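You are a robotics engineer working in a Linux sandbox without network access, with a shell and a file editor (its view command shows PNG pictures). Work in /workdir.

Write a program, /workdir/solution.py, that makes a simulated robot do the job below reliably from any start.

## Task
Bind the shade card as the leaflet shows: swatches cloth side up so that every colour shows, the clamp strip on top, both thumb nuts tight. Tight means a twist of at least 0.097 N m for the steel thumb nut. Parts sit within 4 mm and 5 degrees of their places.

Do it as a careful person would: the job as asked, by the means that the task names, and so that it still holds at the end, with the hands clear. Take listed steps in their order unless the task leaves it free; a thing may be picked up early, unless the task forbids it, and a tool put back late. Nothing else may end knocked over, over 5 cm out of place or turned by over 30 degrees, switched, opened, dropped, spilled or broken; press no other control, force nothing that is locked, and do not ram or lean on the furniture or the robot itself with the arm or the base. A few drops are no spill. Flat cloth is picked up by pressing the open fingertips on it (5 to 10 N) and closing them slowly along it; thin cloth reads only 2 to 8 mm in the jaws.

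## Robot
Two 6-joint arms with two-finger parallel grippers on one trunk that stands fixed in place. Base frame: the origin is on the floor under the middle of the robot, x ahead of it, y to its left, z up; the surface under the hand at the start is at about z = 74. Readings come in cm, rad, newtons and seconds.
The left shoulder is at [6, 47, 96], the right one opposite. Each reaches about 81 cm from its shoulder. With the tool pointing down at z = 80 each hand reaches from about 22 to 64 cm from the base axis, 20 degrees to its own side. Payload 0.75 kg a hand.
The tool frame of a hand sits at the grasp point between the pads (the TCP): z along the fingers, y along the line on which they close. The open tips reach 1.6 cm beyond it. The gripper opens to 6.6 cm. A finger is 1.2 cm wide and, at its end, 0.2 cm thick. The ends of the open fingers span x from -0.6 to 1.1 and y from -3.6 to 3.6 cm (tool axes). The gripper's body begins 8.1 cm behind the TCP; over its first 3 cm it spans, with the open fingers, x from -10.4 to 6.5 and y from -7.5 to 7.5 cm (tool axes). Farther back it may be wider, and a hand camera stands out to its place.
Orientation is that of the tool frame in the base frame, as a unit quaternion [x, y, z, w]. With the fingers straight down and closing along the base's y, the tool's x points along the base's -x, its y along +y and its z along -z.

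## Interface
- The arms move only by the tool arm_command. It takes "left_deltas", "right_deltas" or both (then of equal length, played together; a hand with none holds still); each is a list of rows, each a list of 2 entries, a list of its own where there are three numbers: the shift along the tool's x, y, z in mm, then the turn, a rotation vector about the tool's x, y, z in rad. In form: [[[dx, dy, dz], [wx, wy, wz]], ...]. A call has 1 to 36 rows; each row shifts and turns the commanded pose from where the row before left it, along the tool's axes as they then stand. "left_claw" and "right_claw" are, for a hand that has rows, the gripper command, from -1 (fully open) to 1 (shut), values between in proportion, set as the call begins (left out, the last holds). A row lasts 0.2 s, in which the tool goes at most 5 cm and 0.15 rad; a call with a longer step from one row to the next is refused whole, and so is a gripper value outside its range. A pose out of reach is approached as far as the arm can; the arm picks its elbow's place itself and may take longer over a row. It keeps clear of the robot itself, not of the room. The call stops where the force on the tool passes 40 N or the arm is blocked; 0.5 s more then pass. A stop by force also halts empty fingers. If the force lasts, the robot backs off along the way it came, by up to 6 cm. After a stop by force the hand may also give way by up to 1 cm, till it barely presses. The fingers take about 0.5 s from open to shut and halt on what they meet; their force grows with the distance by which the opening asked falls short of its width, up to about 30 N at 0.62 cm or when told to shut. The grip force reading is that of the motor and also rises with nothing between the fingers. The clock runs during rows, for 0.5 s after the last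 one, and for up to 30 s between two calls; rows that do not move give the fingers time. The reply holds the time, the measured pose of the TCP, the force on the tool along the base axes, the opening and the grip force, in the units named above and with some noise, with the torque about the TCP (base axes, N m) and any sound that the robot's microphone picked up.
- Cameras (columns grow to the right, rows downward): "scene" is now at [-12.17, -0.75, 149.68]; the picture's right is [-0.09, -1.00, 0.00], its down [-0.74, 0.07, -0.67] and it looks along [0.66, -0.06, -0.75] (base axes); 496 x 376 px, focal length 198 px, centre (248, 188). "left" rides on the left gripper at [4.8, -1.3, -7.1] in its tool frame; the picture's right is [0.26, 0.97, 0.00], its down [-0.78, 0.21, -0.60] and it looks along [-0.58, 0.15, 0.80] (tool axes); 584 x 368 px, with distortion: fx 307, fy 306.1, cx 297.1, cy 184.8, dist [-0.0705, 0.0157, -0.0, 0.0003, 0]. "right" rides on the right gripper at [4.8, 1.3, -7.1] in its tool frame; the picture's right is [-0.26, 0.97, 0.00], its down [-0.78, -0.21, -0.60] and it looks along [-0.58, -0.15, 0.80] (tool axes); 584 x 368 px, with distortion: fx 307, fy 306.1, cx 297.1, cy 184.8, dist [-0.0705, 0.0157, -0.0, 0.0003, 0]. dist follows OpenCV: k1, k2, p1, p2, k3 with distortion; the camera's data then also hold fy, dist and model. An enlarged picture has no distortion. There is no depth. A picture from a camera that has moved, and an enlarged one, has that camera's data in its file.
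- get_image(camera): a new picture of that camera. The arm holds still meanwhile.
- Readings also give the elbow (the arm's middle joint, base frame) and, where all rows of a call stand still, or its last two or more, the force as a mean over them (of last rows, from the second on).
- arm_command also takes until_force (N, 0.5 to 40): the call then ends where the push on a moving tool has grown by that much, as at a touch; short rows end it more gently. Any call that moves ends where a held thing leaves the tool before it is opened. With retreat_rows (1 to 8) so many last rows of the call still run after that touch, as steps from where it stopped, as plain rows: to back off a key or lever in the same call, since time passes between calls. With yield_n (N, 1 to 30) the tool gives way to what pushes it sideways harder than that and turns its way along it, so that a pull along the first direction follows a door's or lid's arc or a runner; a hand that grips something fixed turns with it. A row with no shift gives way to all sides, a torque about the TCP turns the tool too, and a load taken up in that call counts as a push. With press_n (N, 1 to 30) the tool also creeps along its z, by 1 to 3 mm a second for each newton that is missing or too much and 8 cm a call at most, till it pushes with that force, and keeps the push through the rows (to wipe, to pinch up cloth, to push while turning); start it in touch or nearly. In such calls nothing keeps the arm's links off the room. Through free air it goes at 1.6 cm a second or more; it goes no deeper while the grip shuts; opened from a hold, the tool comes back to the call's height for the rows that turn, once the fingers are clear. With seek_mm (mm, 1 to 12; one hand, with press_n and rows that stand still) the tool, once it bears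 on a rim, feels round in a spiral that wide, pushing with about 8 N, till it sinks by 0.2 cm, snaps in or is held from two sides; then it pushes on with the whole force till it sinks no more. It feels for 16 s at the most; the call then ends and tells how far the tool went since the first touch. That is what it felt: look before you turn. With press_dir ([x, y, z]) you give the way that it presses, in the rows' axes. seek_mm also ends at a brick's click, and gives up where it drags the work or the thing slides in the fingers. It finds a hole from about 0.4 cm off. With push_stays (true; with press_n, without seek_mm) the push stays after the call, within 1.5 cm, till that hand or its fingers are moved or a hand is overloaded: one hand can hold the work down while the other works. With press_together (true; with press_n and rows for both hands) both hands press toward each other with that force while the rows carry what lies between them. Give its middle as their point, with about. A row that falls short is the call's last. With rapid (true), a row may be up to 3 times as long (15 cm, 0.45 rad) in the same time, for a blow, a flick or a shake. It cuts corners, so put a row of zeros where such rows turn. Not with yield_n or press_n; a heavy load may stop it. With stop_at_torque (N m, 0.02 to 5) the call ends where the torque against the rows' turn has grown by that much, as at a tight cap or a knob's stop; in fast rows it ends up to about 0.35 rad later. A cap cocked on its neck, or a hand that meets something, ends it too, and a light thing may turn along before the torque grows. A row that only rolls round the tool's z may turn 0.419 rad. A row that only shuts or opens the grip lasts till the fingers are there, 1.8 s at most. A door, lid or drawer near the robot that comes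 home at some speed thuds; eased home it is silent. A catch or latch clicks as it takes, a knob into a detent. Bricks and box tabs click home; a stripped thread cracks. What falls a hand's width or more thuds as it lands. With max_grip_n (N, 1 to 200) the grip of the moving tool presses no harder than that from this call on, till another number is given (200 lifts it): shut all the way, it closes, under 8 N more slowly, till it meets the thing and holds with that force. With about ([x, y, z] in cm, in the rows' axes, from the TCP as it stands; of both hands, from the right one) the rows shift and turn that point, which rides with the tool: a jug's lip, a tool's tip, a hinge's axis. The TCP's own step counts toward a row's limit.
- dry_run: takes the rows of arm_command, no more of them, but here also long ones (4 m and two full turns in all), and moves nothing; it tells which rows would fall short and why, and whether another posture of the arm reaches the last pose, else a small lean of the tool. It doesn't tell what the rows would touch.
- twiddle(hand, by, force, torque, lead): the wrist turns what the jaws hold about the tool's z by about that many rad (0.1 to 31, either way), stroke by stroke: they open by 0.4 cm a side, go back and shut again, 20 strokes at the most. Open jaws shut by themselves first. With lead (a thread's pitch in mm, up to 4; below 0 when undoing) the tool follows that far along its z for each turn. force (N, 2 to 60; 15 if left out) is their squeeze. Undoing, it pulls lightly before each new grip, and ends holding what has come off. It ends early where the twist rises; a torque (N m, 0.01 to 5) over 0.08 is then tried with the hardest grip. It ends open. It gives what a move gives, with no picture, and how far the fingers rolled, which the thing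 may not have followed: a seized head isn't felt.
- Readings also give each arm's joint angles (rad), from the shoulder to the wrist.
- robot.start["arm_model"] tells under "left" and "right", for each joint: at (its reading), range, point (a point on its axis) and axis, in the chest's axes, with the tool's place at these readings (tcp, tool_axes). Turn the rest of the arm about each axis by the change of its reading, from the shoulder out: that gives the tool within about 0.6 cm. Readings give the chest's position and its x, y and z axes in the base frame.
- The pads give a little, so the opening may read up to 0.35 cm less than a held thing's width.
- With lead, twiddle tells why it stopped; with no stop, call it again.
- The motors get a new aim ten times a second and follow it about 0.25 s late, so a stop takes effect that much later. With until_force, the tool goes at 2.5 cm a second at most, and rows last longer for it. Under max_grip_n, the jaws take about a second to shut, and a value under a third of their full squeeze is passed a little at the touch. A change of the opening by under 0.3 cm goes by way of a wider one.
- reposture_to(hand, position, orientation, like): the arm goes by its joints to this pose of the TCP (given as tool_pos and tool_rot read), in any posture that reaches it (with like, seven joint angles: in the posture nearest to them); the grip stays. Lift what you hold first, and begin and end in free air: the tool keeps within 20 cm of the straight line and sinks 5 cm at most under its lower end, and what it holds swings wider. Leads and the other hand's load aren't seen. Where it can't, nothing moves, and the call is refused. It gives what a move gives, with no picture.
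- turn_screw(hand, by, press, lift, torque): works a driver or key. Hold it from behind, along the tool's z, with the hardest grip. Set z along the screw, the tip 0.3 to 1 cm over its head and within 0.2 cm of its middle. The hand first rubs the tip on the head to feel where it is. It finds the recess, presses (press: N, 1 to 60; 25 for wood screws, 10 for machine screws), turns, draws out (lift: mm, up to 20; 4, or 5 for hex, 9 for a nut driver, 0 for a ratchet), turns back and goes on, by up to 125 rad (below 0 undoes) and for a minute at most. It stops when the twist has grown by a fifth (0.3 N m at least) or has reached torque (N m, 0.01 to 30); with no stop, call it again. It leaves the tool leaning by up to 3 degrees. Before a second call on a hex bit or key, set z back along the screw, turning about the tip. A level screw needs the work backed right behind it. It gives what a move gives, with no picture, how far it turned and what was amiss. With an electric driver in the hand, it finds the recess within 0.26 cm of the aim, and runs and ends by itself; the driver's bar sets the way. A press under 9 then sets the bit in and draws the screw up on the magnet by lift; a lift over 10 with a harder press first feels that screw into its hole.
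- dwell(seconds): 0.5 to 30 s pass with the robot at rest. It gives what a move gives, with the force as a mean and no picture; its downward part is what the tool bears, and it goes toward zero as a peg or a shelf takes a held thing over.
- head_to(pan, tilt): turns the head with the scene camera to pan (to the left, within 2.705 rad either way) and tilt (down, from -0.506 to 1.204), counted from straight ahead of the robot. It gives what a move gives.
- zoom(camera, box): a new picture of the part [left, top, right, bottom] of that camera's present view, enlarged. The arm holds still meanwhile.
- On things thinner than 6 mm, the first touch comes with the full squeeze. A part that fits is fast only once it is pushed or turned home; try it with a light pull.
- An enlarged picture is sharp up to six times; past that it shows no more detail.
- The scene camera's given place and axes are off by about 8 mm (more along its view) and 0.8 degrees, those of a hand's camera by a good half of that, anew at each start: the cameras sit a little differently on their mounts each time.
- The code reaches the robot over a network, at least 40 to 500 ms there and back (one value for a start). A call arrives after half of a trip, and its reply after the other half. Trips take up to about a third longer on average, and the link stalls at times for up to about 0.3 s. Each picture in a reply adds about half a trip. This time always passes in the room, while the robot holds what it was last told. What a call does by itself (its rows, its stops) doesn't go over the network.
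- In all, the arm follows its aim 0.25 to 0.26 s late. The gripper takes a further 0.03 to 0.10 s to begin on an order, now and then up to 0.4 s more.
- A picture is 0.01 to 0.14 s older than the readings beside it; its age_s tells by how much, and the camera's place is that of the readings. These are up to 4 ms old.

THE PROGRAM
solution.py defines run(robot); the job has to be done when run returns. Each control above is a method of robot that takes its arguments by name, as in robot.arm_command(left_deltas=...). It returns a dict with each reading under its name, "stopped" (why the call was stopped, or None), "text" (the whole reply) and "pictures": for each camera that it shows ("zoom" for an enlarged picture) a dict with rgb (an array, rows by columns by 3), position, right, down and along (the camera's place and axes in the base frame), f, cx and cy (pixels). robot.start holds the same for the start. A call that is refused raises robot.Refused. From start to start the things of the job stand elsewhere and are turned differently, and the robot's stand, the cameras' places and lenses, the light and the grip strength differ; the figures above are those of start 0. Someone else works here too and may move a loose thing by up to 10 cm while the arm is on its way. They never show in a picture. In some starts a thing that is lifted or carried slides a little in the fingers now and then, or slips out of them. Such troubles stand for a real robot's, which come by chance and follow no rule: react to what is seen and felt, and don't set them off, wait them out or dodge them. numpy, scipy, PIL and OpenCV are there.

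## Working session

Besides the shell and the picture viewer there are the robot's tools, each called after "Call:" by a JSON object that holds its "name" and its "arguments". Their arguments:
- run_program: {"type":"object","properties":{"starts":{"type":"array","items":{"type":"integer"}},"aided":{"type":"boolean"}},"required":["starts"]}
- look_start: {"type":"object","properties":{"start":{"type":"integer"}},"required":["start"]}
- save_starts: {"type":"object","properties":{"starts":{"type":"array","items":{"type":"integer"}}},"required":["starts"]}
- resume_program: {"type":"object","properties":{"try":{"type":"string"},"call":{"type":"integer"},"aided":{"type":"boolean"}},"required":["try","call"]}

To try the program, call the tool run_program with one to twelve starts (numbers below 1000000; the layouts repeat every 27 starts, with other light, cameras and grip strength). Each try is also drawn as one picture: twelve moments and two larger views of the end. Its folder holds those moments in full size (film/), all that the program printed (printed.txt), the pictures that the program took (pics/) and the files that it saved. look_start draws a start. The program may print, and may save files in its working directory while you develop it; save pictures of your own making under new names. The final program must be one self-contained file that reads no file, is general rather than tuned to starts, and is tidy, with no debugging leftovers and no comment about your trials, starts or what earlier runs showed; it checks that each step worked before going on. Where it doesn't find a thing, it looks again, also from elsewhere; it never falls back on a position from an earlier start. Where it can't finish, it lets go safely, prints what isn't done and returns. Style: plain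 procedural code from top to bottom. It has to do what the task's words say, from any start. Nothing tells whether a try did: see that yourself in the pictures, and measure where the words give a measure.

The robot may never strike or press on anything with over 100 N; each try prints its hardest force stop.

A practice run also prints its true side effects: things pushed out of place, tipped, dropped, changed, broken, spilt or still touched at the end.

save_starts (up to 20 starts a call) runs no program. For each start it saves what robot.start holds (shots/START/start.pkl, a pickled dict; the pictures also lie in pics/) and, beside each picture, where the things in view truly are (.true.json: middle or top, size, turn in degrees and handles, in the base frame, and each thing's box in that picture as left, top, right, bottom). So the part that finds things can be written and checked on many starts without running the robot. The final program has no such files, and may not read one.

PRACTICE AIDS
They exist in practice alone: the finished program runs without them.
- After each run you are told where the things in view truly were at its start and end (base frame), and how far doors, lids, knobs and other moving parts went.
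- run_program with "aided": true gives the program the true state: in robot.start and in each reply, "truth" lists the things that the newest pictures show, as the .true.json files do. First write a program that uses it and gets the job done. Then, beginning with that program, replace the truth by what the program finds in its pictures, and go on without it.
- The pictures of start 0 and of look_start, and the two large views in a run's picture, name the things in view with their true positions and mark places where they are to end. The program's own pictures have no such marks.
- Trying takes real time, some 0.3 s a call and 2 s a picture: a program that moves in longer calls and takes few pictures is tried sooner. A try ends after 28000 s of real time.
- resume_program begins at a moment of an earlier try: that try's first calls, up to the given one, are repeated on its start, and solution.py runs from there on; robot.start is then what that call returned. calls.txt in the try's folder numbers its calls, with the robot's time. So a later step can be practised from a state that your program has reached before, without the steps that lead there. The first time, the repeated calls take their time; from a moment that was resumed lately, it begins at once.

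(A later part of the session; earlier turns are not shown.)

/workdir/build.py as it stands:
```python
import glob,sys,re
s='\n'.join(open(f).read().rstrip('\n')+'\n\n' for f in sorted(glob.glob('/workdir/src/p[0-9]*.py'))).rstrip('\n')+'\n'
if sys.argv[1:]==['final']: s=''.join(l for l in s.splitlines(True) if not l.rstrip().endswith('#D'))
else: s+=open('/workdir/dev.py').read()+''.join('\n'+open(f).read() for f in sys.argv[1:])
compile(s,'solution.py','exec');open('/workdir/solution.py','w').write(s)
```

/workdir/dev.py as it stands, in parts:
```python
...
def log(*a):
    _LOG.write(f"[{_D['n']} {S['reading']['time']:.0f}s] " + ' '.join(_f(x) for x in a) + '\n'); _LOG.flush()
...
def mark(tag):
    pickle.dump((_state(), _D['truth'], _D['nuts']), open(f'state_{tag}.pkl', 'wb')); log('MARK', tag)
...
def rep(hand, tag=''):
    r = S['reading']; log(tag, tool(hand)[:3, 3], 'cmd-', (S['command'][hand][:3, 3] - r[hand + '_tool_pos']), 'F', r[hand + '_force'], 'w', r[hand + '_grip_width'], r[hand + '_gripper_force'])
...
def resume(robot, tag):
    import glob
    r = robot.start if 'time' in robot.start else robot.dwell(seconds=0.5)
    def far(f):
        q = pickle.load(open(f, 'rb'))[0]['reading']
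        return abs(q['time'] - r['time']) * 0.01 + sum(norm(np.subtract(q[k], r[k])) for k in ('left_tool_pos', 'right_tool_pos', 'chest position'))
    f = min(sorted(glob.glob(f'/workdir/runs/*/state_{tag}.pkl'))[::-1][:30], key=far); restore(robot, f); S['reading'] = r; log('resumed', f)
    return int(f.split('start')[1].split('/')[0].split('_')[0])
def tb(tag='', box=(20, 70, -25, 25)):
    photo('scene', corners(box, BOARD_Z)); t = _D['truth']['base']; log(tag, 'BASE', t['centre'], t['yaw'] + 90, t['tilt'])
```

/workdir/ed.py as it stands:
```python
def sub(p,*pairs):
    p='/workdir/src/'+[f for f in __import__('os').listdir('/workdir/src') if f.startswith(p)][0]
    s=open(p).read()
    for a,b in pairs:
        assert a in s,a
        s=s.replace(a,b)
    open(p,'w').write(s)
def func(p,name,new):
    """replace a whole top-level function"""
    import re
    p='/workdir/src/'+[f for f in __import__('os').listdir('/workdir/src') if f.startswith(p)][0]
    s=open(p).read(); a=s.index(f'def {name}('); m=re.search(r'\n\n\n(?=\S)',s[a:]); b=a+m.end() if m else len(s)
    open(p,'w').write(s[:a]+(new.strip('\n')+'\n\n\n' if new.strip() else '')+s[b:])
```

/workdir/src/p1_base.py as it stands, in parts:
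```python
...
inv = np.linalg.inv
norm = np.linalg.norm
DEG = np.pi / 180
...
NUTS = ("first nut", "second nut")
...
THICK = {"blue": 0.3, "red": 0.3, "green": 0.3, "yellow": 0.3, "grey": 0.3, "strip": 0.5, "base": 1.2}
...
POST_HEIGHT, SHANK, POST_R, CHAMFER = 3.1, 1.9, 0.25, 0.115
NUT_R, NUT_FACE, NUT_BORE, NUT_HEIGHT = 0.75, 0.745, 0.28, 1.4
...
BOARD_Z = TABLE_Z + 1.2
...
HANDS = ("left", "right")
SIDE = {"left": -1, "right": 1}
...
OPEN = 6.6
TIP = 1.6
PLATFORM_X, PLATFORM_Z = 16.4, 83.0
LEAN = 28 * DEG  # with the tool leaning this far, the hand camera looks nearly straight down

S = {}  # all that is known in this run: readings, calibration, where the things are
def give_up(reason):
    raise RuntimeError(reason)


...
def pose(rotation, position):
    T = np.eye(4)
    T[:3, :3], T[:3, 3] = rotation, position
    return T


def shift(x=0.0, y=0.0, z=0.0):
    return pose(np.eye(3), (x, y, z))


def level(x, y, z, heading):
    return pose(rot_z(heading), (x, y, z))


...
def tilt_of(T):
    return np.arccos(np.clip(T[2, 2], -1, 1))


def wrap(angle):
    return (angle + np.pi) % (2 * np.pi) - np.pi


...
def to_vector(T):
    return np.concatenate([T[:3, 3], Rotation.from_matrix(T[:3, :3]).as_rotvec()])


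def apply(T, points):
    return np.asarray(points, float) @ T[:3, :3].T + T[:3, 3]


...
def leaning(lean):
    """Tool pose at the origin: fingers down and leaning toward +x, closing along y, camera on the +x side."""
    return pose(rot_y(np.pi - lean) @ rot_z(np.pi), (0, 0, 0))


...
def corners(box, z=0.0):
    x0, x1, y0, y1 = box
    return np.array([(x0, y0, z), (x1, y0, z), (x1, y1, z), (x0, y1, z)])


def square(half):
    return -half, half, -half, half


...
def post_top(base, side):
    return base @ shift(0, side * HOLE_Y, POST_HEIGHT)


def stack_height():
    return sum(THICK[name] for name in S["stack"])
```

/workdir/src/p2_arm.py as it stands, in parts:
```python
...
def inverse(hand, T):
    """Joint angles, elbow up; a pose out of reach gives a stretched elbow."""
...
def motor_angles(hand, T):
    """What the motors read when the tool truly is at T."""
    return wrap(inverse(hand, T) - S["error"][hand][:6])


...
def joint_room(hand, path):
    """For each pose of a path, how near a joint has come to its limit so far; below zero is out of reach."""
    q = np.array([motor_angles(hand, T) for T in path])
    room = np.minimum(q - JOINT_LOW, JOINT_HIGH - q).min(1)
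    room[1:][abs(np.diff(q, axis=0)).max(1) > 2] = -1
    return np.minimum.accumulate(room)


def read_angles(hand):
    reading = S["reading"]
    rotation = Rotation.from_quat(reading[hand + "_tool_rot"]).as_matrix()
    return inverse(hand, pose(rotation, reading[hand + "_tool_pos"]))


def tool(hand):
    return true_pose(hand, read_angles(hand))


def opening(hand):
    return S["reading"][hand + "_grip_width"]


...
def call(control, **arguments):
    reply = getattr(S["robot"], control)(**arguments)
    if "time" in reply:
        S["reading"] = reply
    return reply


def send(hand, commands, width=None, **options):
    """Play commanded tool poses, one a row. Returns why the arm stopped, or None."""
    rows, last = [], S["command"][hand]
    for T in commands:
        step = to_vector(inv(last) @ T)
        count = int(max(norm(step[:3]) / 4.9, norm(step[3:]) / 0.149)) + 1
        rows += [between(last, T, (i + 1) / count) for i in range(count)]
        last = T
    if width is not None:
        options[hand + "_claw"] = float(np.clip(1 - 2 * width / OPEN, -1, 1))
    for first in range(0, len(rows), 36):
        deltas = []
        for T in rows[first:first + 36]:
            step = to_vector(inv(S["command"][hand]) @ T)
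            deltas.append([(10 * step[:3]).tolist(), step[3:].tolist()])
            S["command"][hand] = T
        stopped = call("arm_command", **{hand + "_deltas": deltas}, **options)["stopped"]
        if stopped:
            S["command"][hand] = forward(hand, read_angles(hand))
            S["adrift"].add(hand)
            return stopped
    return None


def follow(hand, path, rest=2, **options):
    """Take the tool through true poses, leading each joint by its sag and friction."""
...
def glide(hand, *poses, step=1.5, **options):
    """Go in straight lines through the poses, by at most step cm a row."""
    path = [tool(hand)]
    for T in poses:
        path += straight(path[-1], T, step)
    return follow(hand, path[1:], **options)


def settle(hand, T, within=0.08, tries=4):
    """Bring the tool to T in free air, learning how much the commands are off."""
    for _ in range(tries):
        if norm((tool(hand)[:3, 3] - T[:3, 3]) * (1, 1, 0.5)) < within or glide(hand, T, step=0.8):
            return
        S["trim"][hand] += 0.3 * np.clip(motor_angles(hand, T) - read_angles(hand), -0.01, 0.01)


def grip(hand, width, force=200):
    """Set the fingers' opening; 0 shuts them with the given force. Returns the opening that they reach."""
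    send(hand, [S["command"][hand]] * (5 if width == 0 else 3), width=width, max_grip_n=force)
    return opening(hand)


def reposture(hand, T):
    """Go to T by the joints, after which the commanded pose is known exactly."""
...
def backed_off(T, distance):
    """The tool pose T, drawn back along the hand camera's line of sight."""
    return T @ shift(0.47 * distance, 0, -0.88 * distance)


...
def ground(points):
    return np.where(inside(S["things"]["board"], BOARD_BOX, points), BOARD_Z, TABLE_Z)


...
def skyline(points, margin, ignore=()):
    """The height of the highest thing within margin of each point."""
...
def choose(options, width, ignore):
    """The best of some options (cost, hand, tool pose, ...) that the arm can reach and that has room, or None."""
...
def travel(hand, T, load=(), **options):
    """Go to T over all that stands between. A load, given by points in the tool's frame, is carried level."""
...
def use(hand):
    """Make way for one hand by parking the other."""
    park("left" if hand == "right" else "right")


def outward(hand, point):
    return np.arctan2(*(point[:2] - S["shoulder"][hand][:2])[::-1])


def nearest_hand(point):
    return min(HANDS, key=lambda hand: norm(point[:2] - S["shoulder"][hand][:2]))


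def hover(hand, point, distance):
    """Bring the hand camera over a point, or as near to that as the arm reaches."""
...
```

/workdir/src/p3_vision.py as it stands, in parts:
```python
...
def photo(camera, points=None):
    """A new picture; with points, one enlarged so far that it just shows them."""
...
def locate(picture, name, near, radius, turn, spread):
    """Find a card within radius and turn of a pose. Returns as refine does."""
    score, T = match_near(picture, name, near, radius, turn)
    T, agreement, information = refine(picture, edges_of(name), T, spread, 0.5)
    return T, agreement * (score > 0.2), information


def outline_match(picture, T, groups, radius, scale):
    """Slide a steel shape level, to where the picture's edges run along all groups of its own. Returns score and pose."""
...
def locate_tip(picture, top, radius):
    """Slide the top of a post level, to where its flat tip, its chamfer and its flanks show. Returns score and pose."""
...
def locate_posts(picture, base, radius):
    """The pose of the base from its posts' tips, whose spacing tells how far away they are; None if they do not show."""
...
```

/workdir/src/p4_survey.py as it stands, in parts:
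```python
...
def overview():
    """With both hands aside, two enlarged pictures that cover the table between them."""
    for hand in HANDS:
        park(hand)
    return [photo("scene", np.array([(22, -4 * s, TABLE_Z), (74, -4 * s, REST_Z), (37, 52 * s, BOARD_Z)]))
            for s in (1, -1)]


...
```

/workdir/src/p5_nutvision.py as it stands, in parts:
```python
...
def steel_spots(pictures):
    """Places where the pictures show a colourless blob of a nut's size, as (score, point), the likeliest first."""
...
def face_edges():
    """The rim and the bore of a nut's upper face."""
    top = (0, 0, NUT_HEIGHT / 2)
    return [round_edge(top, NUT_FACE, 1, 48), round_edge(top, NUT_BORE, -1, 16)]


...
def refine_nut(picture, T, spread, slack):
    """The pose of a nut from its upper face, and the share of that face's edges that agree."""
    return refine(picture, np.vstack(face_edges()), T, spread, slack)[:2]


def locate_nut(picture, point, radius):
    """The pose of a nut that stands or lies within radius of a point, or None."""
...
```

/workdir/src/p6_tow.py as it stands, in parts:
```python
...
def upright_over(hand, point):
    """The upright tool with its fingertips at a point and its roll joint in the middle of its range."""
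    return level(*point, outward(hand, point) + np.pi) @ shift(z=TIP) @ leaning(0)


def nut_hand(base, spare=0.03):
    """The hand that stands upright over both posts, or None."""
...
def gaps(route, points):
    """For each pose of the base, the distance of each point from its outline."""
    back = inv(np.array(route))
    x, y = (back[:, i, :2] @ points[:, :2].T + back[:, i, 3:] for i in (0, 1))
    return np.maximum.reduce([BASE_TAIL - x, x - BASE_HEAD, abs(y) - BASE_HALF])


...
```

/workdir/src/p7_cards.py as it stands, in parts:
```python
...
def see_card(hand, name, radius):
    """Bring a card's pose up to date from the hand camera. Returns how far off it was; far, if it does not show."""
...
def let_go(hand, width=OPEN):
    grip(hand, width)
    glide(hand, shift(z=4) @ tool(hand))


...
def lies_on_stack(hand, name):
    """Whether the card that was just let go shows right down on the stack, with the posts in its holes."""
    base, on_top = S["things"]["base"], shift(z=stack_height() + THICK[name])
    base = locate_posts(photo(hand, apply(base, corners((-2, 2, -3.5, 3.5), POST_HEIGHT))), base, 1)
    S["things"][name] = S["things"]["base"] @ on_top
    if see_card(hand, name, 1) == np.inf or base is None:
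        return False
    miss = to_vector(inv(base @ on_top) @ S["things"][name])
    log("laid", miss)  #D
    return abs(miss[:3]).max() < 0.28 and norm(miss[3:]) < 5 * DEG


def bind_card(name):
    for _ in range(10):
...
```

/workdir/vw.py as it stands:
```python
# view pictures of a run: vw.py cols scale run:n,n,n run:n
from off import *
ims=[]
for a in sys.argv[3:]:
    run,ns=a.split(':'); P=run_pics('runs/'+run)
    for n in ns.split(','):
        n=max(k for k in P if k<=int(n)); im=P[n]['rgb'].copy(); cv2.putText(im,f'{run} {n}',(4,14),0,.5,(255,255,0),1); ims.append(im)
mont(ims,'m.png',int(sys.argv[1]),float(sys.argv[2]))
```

```bash
cd /workdir && sed -n '/take green/,/in hand/p' runs/021_start19/log.txt | cut -c1-150 | head -14; sed -n '/take blue/,/take red/p' runs/021_start10/log.txt | cut -c1-120; python vw.py 4 0.7 021_start19:116,119 021_start10:71,72
```

```text
[96 215s] take green 0.00 left [57.08 40.48 77.41] h-0.2 t152.0
[99 227s] see_card green 1.00 1 [ 0.01 -0.   -0.1  -0.29  0.18 -0.05]
[101 229s] see_card green 1.00 1 [-0.   -0.01 -0.01 -0.89  0.05 -0.02]
[104 234s] at grasp [ 0.04  0.01 -0.13 -0.18  0.14 -0.16]
[106 239s] STOP arm_command stopped in row 14 (left hand): the held thing left the tool; the commanded pose is now the measured one
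[113 254s] base candidate [ 28.62 -11.    75.35] h-99.1 t0.0 True None 1.00 [ 0.1  -0.04 -0.01  0.    0.01  0.15]
[113 254s] see_base right 0.97
[113 254s] base [ 28.62 -11.    75.35] h-99.0 t0.0 err [-0.44  0.28  0.15  0.    0.01  0.01]
[116 259s] search green 0.78 [59.52 36.17 76.4 ] h15.0 t0.0
[116 259s] take green 0.00 left [59.35 36.33 76.21] h15.0 t152.0
[118 265s] see_card green 0.98 1 [-1.14 -0.23  1.3  -2.22  1.33  1.8 ]
[120 267s] see_card green 0.93 1 [-0.01 -0.01 -0.   -1.73  0.17  0.  ]
[124 273s] at grasp [ 0.33  0.08 -0.22 -0.02  0.52  0.2 ]
[129 286s] in hand 0.97 [ 0.06  0.02  0.02 -0.99 -0.27 -0.3 ]
[51 141s] take blue 0.02 right [ 62.19 -21.76  77.41] h0.9 t152.0
[53 146s] see_card blue 0.96 1 [ 0.06 -0.08 -0.08 -0.33 -0.33 -0.2 ]
[55 149s] see_card blue 0.99 1 [ 0.06  0.01 -0.07  0.42  0.14  0.02]
[57 152s] at grasp [ 0.13  0.07 -0.1  -0.    0.28  0.04]
[61 161s] in hand 0.98 [-0.03 -0.    0.03 -0.36 -0.31  0.14]
[61 161s] tips [0.48 0.64] [ 0.16 -0.04  0.11 -0.    0.01  0.46]
[65 169s] over [ 0.02 -0.03  3.68 -0.08 -0.02  0.1 ]
[66 172s] down 0 [-0.02 -0.02  0.06 -0.   -0.1   0.2 ] 0.35
[67 175s] down 0 [-0.03 -0.07  0.22 -0.06  0.12 -0.13] 0.58
[71 181s] tips [0.52 0.57] [-0.04  0.1  -0.42  0.    0.   -0.72]
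[72 181s] see_card blue 0.99 1 [-0.04 -0.05  0.    0.4  -0.99 -0.19]
[72 181s] laid [ 0.01 -0.15  0.43  0.4  -0.98  0.53]
[72 181s] take blue 1.49 right [27.86 -7.46 76.91] h-109.2 t178.9
[74 186s] see_card blue 0.92 1 [-0.23  0.06 -0.3  -0.12  1.82  0.01]
[76 188s] see_card blue 0.90 1 [-0.01 -0.02  0.05  0.12 -0.6  -0.02]
[80 195s] at grasp [-0.16  0.01 -0.17  0.03 -0.32  0.15]
[84 200s] in hand 0.96 [ 0.06  0.01  0.09  0.25 -2.71 -0.32]
[84 200s] tips [0.5 0.7] [-0.06  0.05 -0.04  0.    0.   -0.08]
[89 210s] over [ 0.03  0.05  3.53 -0.01 -0.06  0.04]
[90 212s] down 0 [-0.04 -0.07  0.04  0.07  0.3  -0.11] 0.35
[91 215s] down 0 [-0.08 -0.11 -0.02  0.03  0.05 -0.1 ] 0.58
[95 221s] tips [0.67 0.68] [-0.06 -0.04 -0.07  0.    0.   -0.38]
[96 221s] see_card blue 0.89 1 [-0.09 -0.04 -0.28  0.83  0.89  0.03]
[96 221s] laid [-0.03 -0.   -0.22  0.83  0.89  0.41]
[96 221s] take red 0.00 left [60.35 17.78 77.41] h0.7 t152.0
```

View /workdir/m.png

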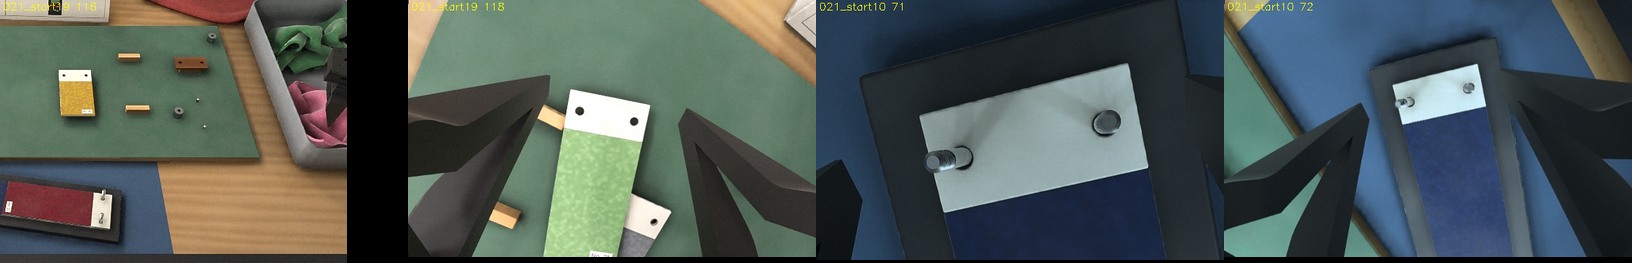

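```bash
cd /workdir && python - <<'E'
from ed import *
sub('p7',('''    base, on_top = S["things"]["base"], shift(z=stack_height() + THICK[name])
    base = locate_posts(photo(hand, apply(base, corners((-2, 2, -3.5, 3.5), POST_HEIGHT))), base, 1)
    S["things"][name] = S["things"]["base"] @ on_top
    if see_card(hand, name, 1) == np.inf or base is None:
        return False
    miss = to_vector(inv(base @ on_top) @ S["things"][name])
    log("laid", miss)  #D
    return abs(miss[:3]).max() < 0.28 and norm(miss[3:]) < 5 * DEG
''','''    base, on_top = S["things"]["base"], shift(z=stack_height() + THICK[name])
    posts = locate_posts(photo(hand, apply(base, corners((-2, 2, -3.5, 3.5), POST_HEIGHT))), base, 1)
    S["things"][name] = base @ on_top
    if see_card(hand, name, 1) == np.inf:
        return False
    if posts is not None:
        base = S["things"]["base"] = shift(z=base[2, 3] - posts[2, 3]) @ posts
    miss = to_vector(inv(base @ on_top) @ S["things"][name])
    log("laid", miss)  #D
    return abs(miss[:3]).max() < 0.3 and norm(miss[3:]) < 4 * DEG
'''))
E
cat > src/p8_nuts.py <<'E'
# ---------------------------------------------------------------- fetching the nuts

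def other_nuts(name):
    return [T[:3, 3] for key, T in S["things"].items() if key in NUTS and key != name]


def apart_from(point, others, distance):
    return all(norm(point[:2] - other[:2]) > distance for other in others)


def guess_nuts():
    """Take the likeliest spots in the scene camera's pictures for the nuts, until a hand has a closer look."""
    spots = steel_spots(overview())
    for name in NUTS:
        for score, point in spots:
            if name not in S["things"] and score > 0.25 and apart_from(point, other_nuts(name), 1.3):
                S["things"][name] = shift(*point)
                log("guess", name, score, point)  #D


def see_nut(hand, name, point, radius):
    """Look for a nut about a point with the hand camera. Returns how far from it the nut is; far, if none shows."""
    S["things"].pop(name, None)
    T = locate_nut(photo(hand, point + corners(square(radius + 1.2))), point, radius)
    if T is None or not apart_from(T[:3, 3], other_nuts(name), 1):
        return np.inf
    S["things"][name] = T
    return norm(T[:2, 3] - point[:2])


def visit_nut(name, point):
    hand = nearest_hand(point)
    return not hover(hand, point, 6) and see_nut(hand, name, point, 2.5) < np.inf


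def search_nut(name):
    """Look for a nut where it was, then where the scene camera shows steel, then all over with the hand cameras."""
    if name in S["things"] and visit_nut(name, S["things"][name][:3, 3]):
        return
    tried = other_nuts(name)
    for lookout in [None] + [np.array([x, y, BOARD_Z]) for y in (-30, -10, 10, 30) for x in (58, 44, 30)]:
        if lookout is not None:
            hover(nearest_hand(lookout), lookout, 17)
        pictures = overview() if lookout is None else [photo(nearest_hand(lookout))]
        for score, point in steel_spots(pictures)[:5]:
            log("spot", score, point)  #D
            if score > 0.2 and apart_from(point, tried, 1.3):
                if visit_nut(name, point):
                    return
                tried.append(point)
    give_up(f"the {name} is not in sight")


def stands(nut):
    return tilt_of(nut) < 30 * DEG


def nut_grasp(point, heading, lean):
    """The tool's pose with a nut's middle, at that point, between the fingertips."""
    return level(*point, heading) @ leaning(lean) @ shift(-0.4 * abs(np.sin(lean)), 0, 0.4 - TIP)


def free_places(name, avoid):
    """Bare level places for a nut, with room for the fingers, clear of some poses of the base."""
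    x, y = np.mgrid[PLATFORM_X + 9:56:2, -36:37:2].reshape(2, -1)
    points = np.column_stack([x, y, 0 * x])
    points[:, 2] = ground(points)
    free = skyline(points, 3, [name]) - skyline(points, -3, [name]) < 0.1
    free &= (skyline(points, 0, [name]) < points[:, 2] + 0.1) & (gaps(avoid, points).min(0) > 5.5)
    return points[free] + (0, 0, NUT_HEIGHT / 2)


def plan_nut_move(name, avoid):
    """How to bring a nut to where the hand that turns it stands upright over it: hand, pick pose, place pose.

    A lying nut is stood up if the hand can lean far enough over both places; else it is laid where it can.
    """
    nut, turner = S["things"][name], nut_hand(avoid[-1]) or "right"
    point, bore = nut[:3, 3], np.arctan2(nut[1, 2], nut[0, 2])
    places = [place for place in free_places(name, avoid) if joint_room(turner, [upright_over(turner, place)])[0] > 0.4]
    places = sorted(places, key=lambda place: norm(place - point))
    picks = []
    for turn in range(0, 360, 15):
        for lean in (0, 15, -15, 28, -28, 36, -36, -44, -51):
            righted = not stands(nut) and turn % 180 == 0 and abs(lean) > 30
            askew = 0 if stands(nut) else abs((turn + 45) % 90 - 45) / 15
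            cost = (90 - abs(lean)) * DEG if righted else abs(lean) * DEG + askew + 2 * (not stands(nut))
            last = (34 if lean < 0 else -46) if righted else lean
            picks += [(cost, hand, nut_grasp(point, bore + turn * DEG, lean * DEG), last * DEG) for hand in HANDS]
    for _ in range(12):
        pick = choose(picks, NUT_OPENING, [name])
        if pick is None:
            break
        _, hand, _, lean = pick
        drop = choose([(0.02 * i + 0.002 * abs(turn), hand, nut_grasp(place, outward(hand, place) + turn * DEG, lean))
                       for i, place in enumerate(places) for turn in range(-150, 181, 30)], NUT_OPENING, [name])
        if drop:
            return hand, pick[2], drop[2]
        picks = [other for other in picks if other[1::2] != pick[1::2]]
    give_up(f"the {name} cannot be taken where it lies")


def holds_nut(width):
    return abs(width - 2 * NUT_R + 0.1) < 0.35


def take_nut(hand, name, T):
    """Take a nut with the tool at T, or where a closer look corrects that to. Returns whether it is held."""
    before = S["things"][name]
    grasp = shift(*-before[:3, 3]) @ T
    use(hand)
    if travel(hand, backed_off(T, 4), width=NUT_OPENING + 1.5) or see_nut(hand, name, before[:3, 3], 1.5) > 1.5:
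        return False
    if abs(S["things"][name][:3, 2] @ before[:3, 2]) < np.cos(20 * DEG):
        return False
    T = shift(*S["things"][name][:3, 3]) @ grasp
    glide(hand, shift(z=1.5) @ T, width=NUT_OPENING)
    settle(hand, T, within=0.1, tries=3)
    log("at nut", to_vector(inv(T) @ tool(hand)))  #D
    if norm((tool(hand) - T)[:3, 3]) < 0.35 and holds_nut(grip(hand, 0, 20)):
        del S["things"][name]
        return True
    let_go(hand, NUT_OPENING)
    return False


def set_nut_down(hand, name, T):
    travel(hand, shift(z=1) @ T, load=NUT_IN_HAND[:3, 3] + (0, 0, 1))
    if holds_nut(opening(hand)):
        glide(hand, shift(z=-0.2) @ T, step=0.25)
        S["things"][name] = shift(*apply(tool(hand), NUT_IN_HAND[:3, 3]))
        glide(hand, tool(hand), rest=0)
    let_go(hand, NUT_OPENING + 1)


def move_nut(name, avoid):
    hand, pick, place = plan_nut_move(name, avoid)
    log("move nut", hand, pick, place)  #D
    if take_nut(hand, name, pick):
        set_nut_down(hand, name, place)


def clear_nuts_off(sweep):
    """Move a nut that is in the way of the base as it goes through some poses. Returns whether there was one."""
    for name in NUTS:
        if sweep and name in S["things"] and gaps(sweep, S["things"][name][None, :3, 3]).min() < NUT_R + 2:
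            if visit_nut(name, S["things"][name][:3, 3]):
                move_nut(name, [S["things"]["base"]] + sweep)
            return True
    return False


def fetch_nut(hand, name):
    """Get a nut into the upright hand, on the tool's axis. Returns whether it is there."""
    search_nut(name)
    nut = S["things"][name]
    away = outward(hand, nut[:3, 3])
    options = [(0.001 * abs(turn), hand, nut_grasp(nut[:3, 3], away + np.pi + turn * DEG, 0)) for turn in range(-150, 151, 15)]
    upright = choose(options, NUT_OPENING, [name]) if stands(nut) else None
    if upright is None:
        move_nut(name, [S["things"]["base"]])
    return upright is not None and take_nut(hand, name, upright[2])


# ---------------------------------------------------------------- screwing the nuts on

def sight_post(hand, side):
    """The top of a post over the clamp strip, or None; and the close picture that shows it."""
    on_top = shift(z=stack_height())
    strip, agreement, _ = locate(photo(hand), "strip", S["things"]["base"] @ on_top, 2, 7 * DEG, [1, 1, 0.3, 0.005, 0.005, 0.2])
    top = post_top(strip @ inv(on_top), side)
    close = photo(hand, np.vstack([apply(T, corners(square(1.3))) for T in (top, tool(hand) @ NUT_IN_HAND @ shift(z=0.7))]))
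    score, tip = locate_tip(close, top, 0.4)
    log("post", agreement, to_vector(inv(S["things"]["base"] @ on_top) @ strip), score, (tip - top)[:2, 3])  #D
    return tip if agreement > 0.5 and score > 0.2 else None, close


def sight_held_nut(picture):
    """The pose of the nut in the hand, or None."""
    bare = dict(picture, free=np.ones_like(picture["free"]))
    score, T = outline_match(bare, picture["tool"] @ NUT_IN_HAND, face_edges(), 0.6, 24)
    T, agreement = refine_nut(bare, T, [0.3, 0.1, 0.2, 0.02, 0.1, 0.001], 0.12)
    log("held nut", score, agreement, to_vector(inv(picture["tool"] @ NUT_IN_HAND) @ T))  #D
    return inv(picture["tool"]) @ T if agreement > 0.5 else None
E
python - <<'E'
from ed import *
sub('p1',('TIP = 1.6\n','TIP = 1.6\nNUT_OPENING = 2.7\nNUT_IN_HAND = np.array([[1, 0, 0, 0], [0, -1, 0, 0], [0, 0, -1, TIP - 0.4], [0, 0, 0, 1]])\n'))
E
cat > h3.py <<'E'
def main(robot):
    resume(robot, 'cards'); guess_nuts()
    base = S['things']['base']; hand = nut_hand(base); name = NUTS[0]
    for _ in range(4):
        if fetch_nut(hand, name): break
    side = 1
    top = post_top(base, side)
    turn = min((level(0,0,0,a) for a in (0, np.pi)), key=lambda R: abs(motor_angles(hand, top @ R @ inv(NUT_IN_HAND))[5]))
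    travel(hand, top @ turn @ shift(-2.2, 0, 1.5) @ inv(NUT_IN_HAND), load=(0,0,2))
    tip, close = sight_post(hand, side); held = sight_held_nut(close)
    at = lambda z: shift(*-(tip @ turn @ inv(NUT_IN_HAND))[:3,:3] @ (held - NUT_IN_HAND)[:3, 3]) @ tip @ turn @ shift(z=0.7 + z) @ inv(NUT_IN_HAND)
    glide(hand, at(0.8), at(0.3), step=0.6); settle(hand, at(0.25), within=0.05)
    S['x'] = (hand, at(0)); log('over', to_vector(inv(at(0)) @ tool(hand)), read_angles(hand)); mark('over')
    glide(hand, at(-0.6), step=0.15); log('down', to_vector(inv(at(0)) @ tool(hand))); rep(hand)
    sight_held_nut(photo(hand, apply(tip, corners(square(2)))))
    for by in (6, 12):
        r = call('twiddle', hand=hand, by=by, force=15, torque=0.12, lead=0.8); rep(hand); log('tw', to_vector(inv(at(0)) @ tool(hand)), read_angles(hand))
        photo(hand, apply(tip, corners(square(2)))); log([(t['centre'], t['yaw'], t['tilt']) for t in _D['nuts']])
    tb('end', (22, 36, -18, -2))
E
python build.py h3.py
```

```text
(no output)
```

Call:
{"name": "resume_program", "arguments": {"try": "021_start14", "call": 194, "aided": true}}

```text
start 14: the program ran to its end; ended at 641 s after 38 calls; force stops 0; side effects: sc strip is still touched; sc nut1 is still touched; picture: runs/022_start14/film.png
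truly, at the start (base frame, cm): shade card base middle [46.2, 2.7, 77.3], turned -92.0 degrees; blue swatch middle [55.0, -22.0, 76.6], turned -90.0 degrees; red swatch middle [55.0, 17.5, 76.6], turned -90.0 degrees; green swatch middle [53.0, 37.5, 76.6], turned -90.0 degrees; yellow swatch middle [52.0, -11.5, 76.6], turned -90.0 degrees; grey swatch middle [51.0, 27.5, 76.6], turned -90.0 degrees; clamp strip middle [59.0, -33.0, 76.6], turned -90.0 degrees; steel thumb nut middle [59.5, -28.0, 75.9], turned -99.0 degrees; steel thumb nut middle [58.2, -5.1, 75.9], turned -4.0 degrees; swatch board middle [55.0, 3.0, 75.2], turned -90.0 degrees
truly, at the end (base frame, cm): shade card base middle [28.4, -2.1, 76.1], turned 176.0 degrees; blue swatch middle [28.4, -2.4, 75.3], turned 176.0 degrees; red swatch middle [28.3, -3.8, 75.7], turned 176.0 degrees; green swatch middle [28.2, -5.2, 76.0], turned 176.0 degrees; yellow swatch middle [28.0, -6.6, 76.3], turned 176.0 degrees; grey swatch middle [28.0, -8.0, 76.6], turned 176.0 degrees; clamp strip middle [27.7, -10.5, 77.0], turned 177.0 degrees; steel thumb nut middle [29.8, -10.6, 78.4], turned -28.0 degrees; swatch board middle [55.0, 3.0, 75.2], turned -90.0 degrees; pink face towel middle [44.4, -52.6, 76.3], its own corners [[52.6, -52.9, 75.7], [50.3, -60.6, 74.7], [46.8, -62.8, 75.8], [36.8, -45.2, 81.9]], 38% lying open
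```

```bash
cd /workdir && cut -c1-420 runs/022_start14/log.txt; python vw.py 3 0.8 022_start14:26,27,32,34,36,38
```

```text
[0 462s] resumed /workdir/runs/021_start14/state_cards.pkl
[3 468s] guess first nut 0.89 [58.07 -5.   76.2 ]
[3 468s] guess second nut 0.85 [ 59.4 -28.   76.2]
[5 475s] nut standing 0.97 0.97 [57.74 -5.26 75.89] h0.0 t0.1
[5 475s] move nut right [57.39 -5.43 77.04] h-153.9 t152.0 [ 43.79 -15.93  77.05] h9.6 t152.0
[7 483s] nut standing 0.98 0.98 [57.8  -5.32 75.79] h-0.0 t0.6
[9 488s] at nut [-0.04 -0.06  0.05 -0.02 -0.02  0.12]
[17 509s] nut standing 0.98 1.00 [ 43.61 -16.12  75.99] h0.0 t0.0
[19 516s] nut standing 0.97 0.97 [ 43.5  -16.14  75.89] h-0.0 t0.2
[22 521s] at nut [ 0.04 -0.07 -0.04  0.1   0.07  0.03]
[26 528s] post 1.00 [-0.1   0.13 -0.02 -0.01 -0.07 -0.52] 0.56 [-0.03  0.02]
[26 528s] held nut 0.98 0.98 [-0.01 -0.01 -0.02  0.26 -0.48 -0.  ]
[31 537s] over [ 0.08 -0.04 -0.25  0.05  0.17  0.21] [  1.02   0.51   1.74  -2.67  48.69 -26.94]
[31 537s] MARK over
[32 540s] down [ 0.02 -0.01  0.5  -0.01  0.1   0.16]
[32 540s]  [ 29.42 -10.41  79.61] cmd- [0.19 0.58 0.84] F [4.3, 5.8, 3.9] w 1.37 18.40
[33 540s] held nut 0.98 1.00 [ 0.   -0.01 -0.02  0.21 -0.75  0.  ]
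[34 577s] STOP twiddle the arm has no room for the strokes
[34 577s] TEXT ['fingers rolled: 3.473', 'strokes: 5', 'stopped: the arm has no room for the strokes']
[34 577s]  [ 29.39 -10.44  79.62] cmd- [0.22 0.62 0.83] F [-1.0, -0.2, -0.4] w 1.33 15.70
[34 577s] tw [   0.05    0.02    0.48    0.08   -0.8  -179.06] [  1.01   0.53   1.74  -1.89  47.72 153.13]
[35 577s] [([29.8, -10.6, 78.4], 13.0, 0)]
[36 640s] STOP twiddle the grip shut on nothing
[36 640s] TEXT ['fingers rolled: 0.803', 'strokes: 1', 'stopped: the grip shut on nothing']
[36 640s]  [ 29.49 -10.39  78.67] cmd- [0.11 0.59 1.8 ] F [0.3, 1.4, 1.3] w 1.48 12.80
[36 640s] tw [ -0.01  -0.07   1.43   0.83   2.61 178.18] [  1.01   0.56   1.72  -0.95  48.07 149.35]
[37 640s] [([29.8, -10.6, 78.4], -28.0, 0)]
[38 640s] end BASE [28.4, -2.1, 76.1] 266.00 0
[38 640s] real 397.61 cpu 1.40
```

View /workdir/m.png

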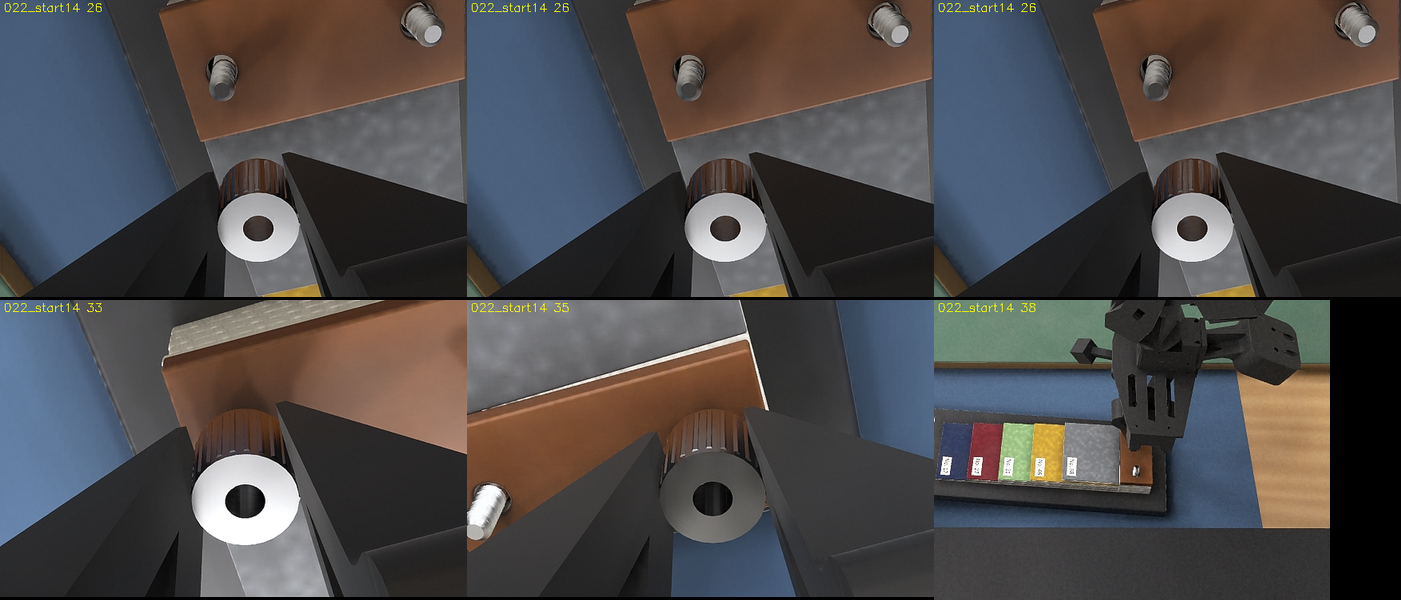

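```bash
cd /workdir; sed -n '1,2p;30,33p;224,227p' runs/022_start14/calls.txt | cut -c1-100; python - <<'E'
from ed import *
sub('p2',('''        count = int(max(norm(step[:3]) / 4.9, norm(step[3:]) / 0.149)) + 1
''','''        count = int(max(norm(step[:3]) / 4.9, norm(step[3:]) / (0.149 if norm(step[:5]) > 1e-9 else 0.41))) + 1
'''),('deltas.append([(10 * step[:3]).tolist(), step[3:].tolist()])','deltas.append([(10 * step[:3]).round(7).tolist(), step[3:].round(8).tolist()])'))
E
cat > h4.py <<'E'
def roll_to(hand, angle, speed=0.4, **o):
    by = angle - SIDE[hand] * inverse(hand, S['command'][hand])[5]
    n = int(abs(by) / speed) + 1
    return send(hand, [S['command'][hand] @ level(0, 0, 0, by * (i + 1) / n) for i in range(n)], **o)
def main(robot):
    resume(robot, 'over'); hand, T0 = S['x']
    def st(tag):
        r = S['reading']; log(tag, (tool(hand) - T0)[:3, 3], 'q6', read_angles(hand)[5], 'lag', 1000 * (inverse(hand, S['command'][hand])[5] - read_angles(hand)[5]), 'Tq', r[hand + '_wrist_torque'], 'F', r[hand + '_force'], r[hand + '_grip_width'], r[hand + '_gripper_force'])
    def tr():
        photo(hand, apply(T0, corners(square(2), 1))); log([(t['centre'], t['yaw'], t['tilt']) for t in _D['nuts']])
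    glide(hand, shift(z=-0.8) @ T0, step=0.15); st('down'); tr()
    for k in range(7):
        roll_to(hand, 2.9); st('rolled'); tr()
        grip(hand, 2.3); roll_to(hand, -2.9); st('back'); grip(hand, 0, 8)
    tb('end', (22, 36, -18, -2))
E
python build.py h4.py
```

```text
1 3.4 s reposture_to
2 6.9 s reposture_to
30 79.0 s arm_command
31 80.8 s zoom
32 81.1 s zoom
33 81.6 s zoom
224 535.8 s arm_command
225 537.4 s arm_command
226 539.9 s arm_command
227 540.1 s zoom
```

```bash
cd /workdir && ls runs | tail -3 && tail -16 solution.py
```

```text
021_start19
021_start22
022_start14

def roll_to(hand, angle, speed=0.4, **o):
    by = angle - SIDE[hand] * inverse(hand, S['command'][hand])[5]
    n = int(abs(by) / speed) + 1
    return send(hand, [S['command'][hand] @ level(0, 0, 0, by * (i + 1) / n) for i in range(n)], **o)
def main(robot):
    resume(robot, 'over'); hand, T0 = S['x']
    def st(tag):
        r = S['reading']; log(tag, (tool(hand) - T0)[:3, 3], 'q6', read_angles(hand)[5], 'lag', 1000 * (inverse(hand, S['command'][hand])[5] - read_angles(hand)[5]), 'Tq', r[hand + '_wrist_torque'], 'F', r[hand + '_force'], r[hand + '_grip_width'], r[hand + '_gripper_force'])
    def tr():
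        photo(hand, apply(T0, corners(square(2), 1))); log([(t['centre'], t['yaw'], t['tilt']) for t in _D['nuts']])
    glide(hand, shift(z=-0.8) @ T0, step=0.15); st('down'); tr()
    for k in range(7):
        roll_to(hand, 2.9); st('rolled'); tr()
        grip(hand, 2.3); roll_to(hand, -2.9); st('back'); grip(hand, 0, 8)
    tb('end', (22, 36, -18, -2))
```

Call:
{"name": "resume_program", "arguments": {"try": "022_start14", "call": 225, "aided": true}}

```text
start 14: the program ran to its end; ended at 620 s after 38 calls; force stops 0; side effects: sc nut1 is still touched; picture: runs/023_start14/film.png
truly, at the start (base frame, cm): shade card base middle [46.2, 2.7, 77.3], turned -92.0 degrees; blue swatch middle [55.0, -22.0, 76.6], turned -90.0 degrees; red swatch middle [55.0, 17.5, 76.6], turned -90.0 degrees; green swatch middle [53.0, 37.5, 76.6], turned -90.0 degrees; yellow swatch middle [52.0, -11.5, 76.6], turned -90.0 degrees; grey swatch middle [51.0, 27.5, 76.6], turned -90.0 degrees; clamp strip middle [59.0, -33.0, 76.6], turned -90.0 degrees; steel thumb nut middle [59.5, -28.0, 75.9], turned -99.0 degrees; steel thumb nut middle [58.2, -5.1, 75.9], turned -4.0 degrees; swatch board middle [55.0, 3.0, 75.2], turned -90.0 degrees
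truly, at the end (base frame, cm): shade card base middle [28.4, -1.6, 76.1], turned 174.0 degrees; blue swatch middle [28.3, -1.9, 75.4], turned 174.0 degrees; red swatch middle [28.2, -3.3, 75.7], turned 174.0 degrees; green swatch middle [28.1, -4.7, 76.0], turned 174.0 degrees; yellow swatch middle [27.9, -6.1, 76.3], turned 174.0 degrees; grey swatch middle [27.8, -7.5, 76.6], turned 174.0 degrees; clamp strip middle [27.6, -10.0, 77.0], turned 174.0 degrees; steel thumb nut middle [29.5, -10.2, 78.1], turned -128.0 degrees; swatch board middle [55.0, 3.0, 75.2], turned -90.0 degrees; pink face towel middle [44.4, -52.6, 76.3], its own corners [[52.6, -52.9, 75.7], [50.3, -60.6, 74.7], [46.8, -62.8, 75.8], [36.8, -45.2, 81.9]], 38% lying open
```

```bash
cd /workdir && cut -c1-170 runs/023_start14/log.txt
```

```text
[0 537s] resumed /workdir/runs/022_start14/state_over.pkl
[1 540s] down [ 0.02  0.01 -0.5 ] q6 -0.47 lag 1.84 Tq [0.21, -0.19, 0.09] F [-4.6, -6.7, 0.3] 1.30 19.30
[2 540s] [([29.8, -10.6, 78.5], -161.0, 0)]
[3 543s] rolled [ 0.03  0.04 -0.53] q6 2.88 lag 18.86 Tq [-0.37, 0.02, 0.07] F [0.4, 0.6, -1.4] 1.30 18.90
[4 543s] [([29.8, -10.6, 78.4], 6.0, 0)]
[6 549s] back [ 0.06  0.1  -0.5 ] q6 -2.89 lag -10.24 Tq [-0.27, 0.11, 0.04] F [1.7, 3.1, 1.3] 2.30 0.10
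[8 555s] rolled [ 0.1   0.18 -0.58] q6 2.89 lag 14.73 Tq [0.01, 0.01, -0.04] F [-0.2, 0.4, 0.1] 1.37 5.70
[9 555s] [([29.8, -10.6, 78.3], 51.0, 0)]
[11 560s] back [ 0.12  0.14 -0.62] q6 -2.89 lag -6.21 Tq [0.01, -0.06, 0.04] F [1.2, 1.7, -0.1] 2.27 0.00
[13 567s] rolled [-0.02  0.12 -0.62] q6 2.90 lag 4.44 Tq [-0.25, 0.15, -0.01] F [1.6, 1.6, 0.3] 1.37 6.10
[14 567s] [([29.7, -10.7, 78.3], 95.0, 0)]
[16 572s] back [ 0.11  0.12 -0.59] q6 -2.89 lag -13.28 Tq [0.26, -0.04, -0.01] F [0.9, 0.2, -1.5] 2.23 0.10
[18 578s] STOP arm_command stopped in row 12 (right hand): the held thing left the tool; the commanded pose is now the measured one
[18 578s] rolled [-0.54  0.27 -0.63] q6 1.02 lag 0.00 Tq [0.23, -0.13, -0.03] F [-1.3, -2.4, 4.6] 0.65 11.90
[19 578s] [([30.2, -10.4, 78.2], -80.0, 0)]
[21 582s] back [-0.31  0.16 -0.63] q6 -2.91 lag 8.85 Tq [-0.12, -0.05, 0.04] F [2.9, 3.1, 0.3] 2.27 1.10
[23 589s] rolled [-0.35  0.11 -0.63] q6 2.87 lag 33.20 Tq [-0.04, 0.06, 0.02] F [0.6, 0.2, 2.2] 1.48 5.60
[24 589s] [([29.5, -10.1, 78.2], 118.0, 0)]
[26 594s] back [-0.38  0.16 -0.65] q6 -2.91 lag 10.93 Tq [-0.12, 0.05, 0.05] F [0.3, 0.6, 0.1] 2.27 0.00
[28 600s] rolled [-0.37  0.13 -0.65] q6 2.86 lag 36.69 Tq [-0.26, 0.05, 0.06] F [4.2, 4.4, 4.2] 1.37 6.80
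[29 600s] [([29.5, -10.1, 78.1], -173.0, 0)]
[31 606s] back [-0.29  0.17 -0.64] q6 -2.92 lag 16.61 Tq [0.1, -0.06, 0.01] F [0.0, -0.7, -1.2] 2.27 0.20
[33 612s] rolled [-0.39  0.13 -0.64] q6 2.86 lag 37.70 Tq [-0.15, -0.03, 0.07] F [-1.0, 1.1, 1.8] 1.37 6.60
[34 612s] [([29.5, -10.1, 78.1], -129.0, 0)]
[36 617s] back [-0.42  0.2  -0.63] q6 -2.91 lag 11.82 Tq [-0.19, 0.03, 0.04] F [3.0, 3.3, 0.7] 2.27 0.20
[38 620s] end BASE [28.4, -1.6, 76.1] 264.00 0
[38 620s] real 364.63 cpu 0.91
```

```bash
cd /workdir; cat > h4.py <<'E'
def main(robot):
    resume(robot, 'over'); hand, T0 = S['x']
    def lag(): return SIDE[hand] * wrap(inverse(hand, S['command'][hand])[5] - read_angles(hand)[5])
    def st(tag):
        r = S['reading']; log(tag, (tool(hand) @ shift(.3) - T0)[:3, 3], 'q6', read_angles(hand)[5], 'lag', 1000 * lag(), 'Tq', r[hand + '_wrist_torque'][2], r[hand + '_grip_width'], r[hand + '_gripper_force'])
    def tr(): return [(t['centre'], t['yaw']) for t in _D['nuts']], _D['truth']['base']['yaw']
    def rolled(point, angle):
        T = nut_grasp(point, 0, 0)
        return T @ level(0, 0, 0, angle - SIDE[hand] * motor_angles(hand, T)[5]) @ shift(-0.3)
    glide(hand, shift(z=-0.8) @ T0, step=0.15); st('down')
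    nut = tool(hand) @ NUT_IN_HAND; seat = (T0 @ NUT_IN_HAND)[2, 3] - 1.1
    for k in range(12):
        grip(hand, 2.7); send(hand, [S['command'][hand] @ level(0, 0, 0, a) for a in np.linspace(0, -2.85 - SIDE[hand] * read_angles(hand)[5], 4)[1:]])
        pic = photo(hand, apply(nut, corners(square(2), 0.7))); pic['free'][:] = 1
        sc, N = outline_match(pic, nut, face_edges(), 0.8, 24); nut, ag = refine_nut(pic, N, [1, 1, 1, .01, .01, .001], .12)
        log('nut', sc, ag, nut[:3, 3] - (0, 0, seat), tr())
        P = np.array([*nut[:2, 3], seat + 0.1]); settle(hand, rolled(P, -2.85), within=0.1, tries=2); grip(hand, 0, 12)
        follow(hand, [rolled(P - (0, 0, 0.012 * (a + 2.85)), a) for a in np.linspace(-2.85, 2.85, 40)[1:]], stop_at_torque=0.12); st('rolled')
        if read_angles(hand)[5] < 2.5: break
    reposture(hand, tool(hand)); grip(hand, 0)
    for k in range(14):
        send(hand, [S['command'][hand] @ level(0, 0, 0, 0.04)] * 3); st('step')
        log([call('dwell', seconds=s)[hand + '_wrist_torque'][2] for s in (0.5, 0.5, 2, 2)], 1000 * lag(), (photo(hand, apply(nut, corners(square(2), 0.7))), tr())[1])
    tb('end', (22, 36, -18, -2))
E
python build.py h4.py
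```

```text
(no output)
```

Call:
{"name": "resume_program", "arguments": {"try": "022_start14", "call": 225, "aided": true}}

```text
start 14: the program ran to its end; ended at 961 s after 175 calls; force stops 0; side effects: sc nut1 is still touched; picture: runs/024_start14/film.png
truly, at the start (base frame, cm): shade card base middle [46.2, 2.7, 77.3], turned -92.0 degrees; blue swatch middle [55.0, -22.0, 76.6], turned -90.0 degrees; red swatch middle [55.0, 17.5, 76.6], turned -90.0 degrees; green swatch middle [53.0, 37.5, 76.6], turned -90.0 degrees; yellow swatch middle [52.0, -11.5, 76.6], turned -90.0 degrees; grey swatch middle [51.0, 27.5, 76.6], turned -90.0 degrees; clamp strip middle [59.0, -33.0, 76.6], turned -90.0 degrees; steel thumb nut middle [59.5, -28.0, 75.9], turned -99.0 degrees; steel thumb nut middle [58.2, -5.1, 75.9], turned -4.0 degrees; swatch board middle [55.0, 3.0, 75.2], turned -90.0 degrees
truly, at the end (base frame, cm): shade card base middle [27.8, -2.8, 76.1], turned 172.0 degrees; blue swatch middle [27.7, -3.1, 75.4], turned 172.0 degrees; red swatch middle [27.6, -4.5, 75.7], turned 172.0 degrees; green swatch middle [27.4, -5.9, 76.0], turned 172.0 degrees; yellow swatch middle [27.2, -7.2, 76.3], turned 172.0 degrees; grey swatch middle [27.1, -8.6, 76.6], turned 171.0 degrees; clamp strip middle [26.7, -11.1, 77.0], turned 170.0 degrees; steel thumb nut middle [28.6, -11.4, 78.0], turned 155.0 degrees; swatch board middle [55.0, 3.0, 75.2], turned -90.0 degrees; pink face towel middle [44.4, -52.6, 76.3], its own corners [[52.6, -52.9, 75.7], [50.3, -60.6, 74.7], [46.8, -62.8, 75.8], [36.8, -45.2, 81.9]], 38% lying open
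```

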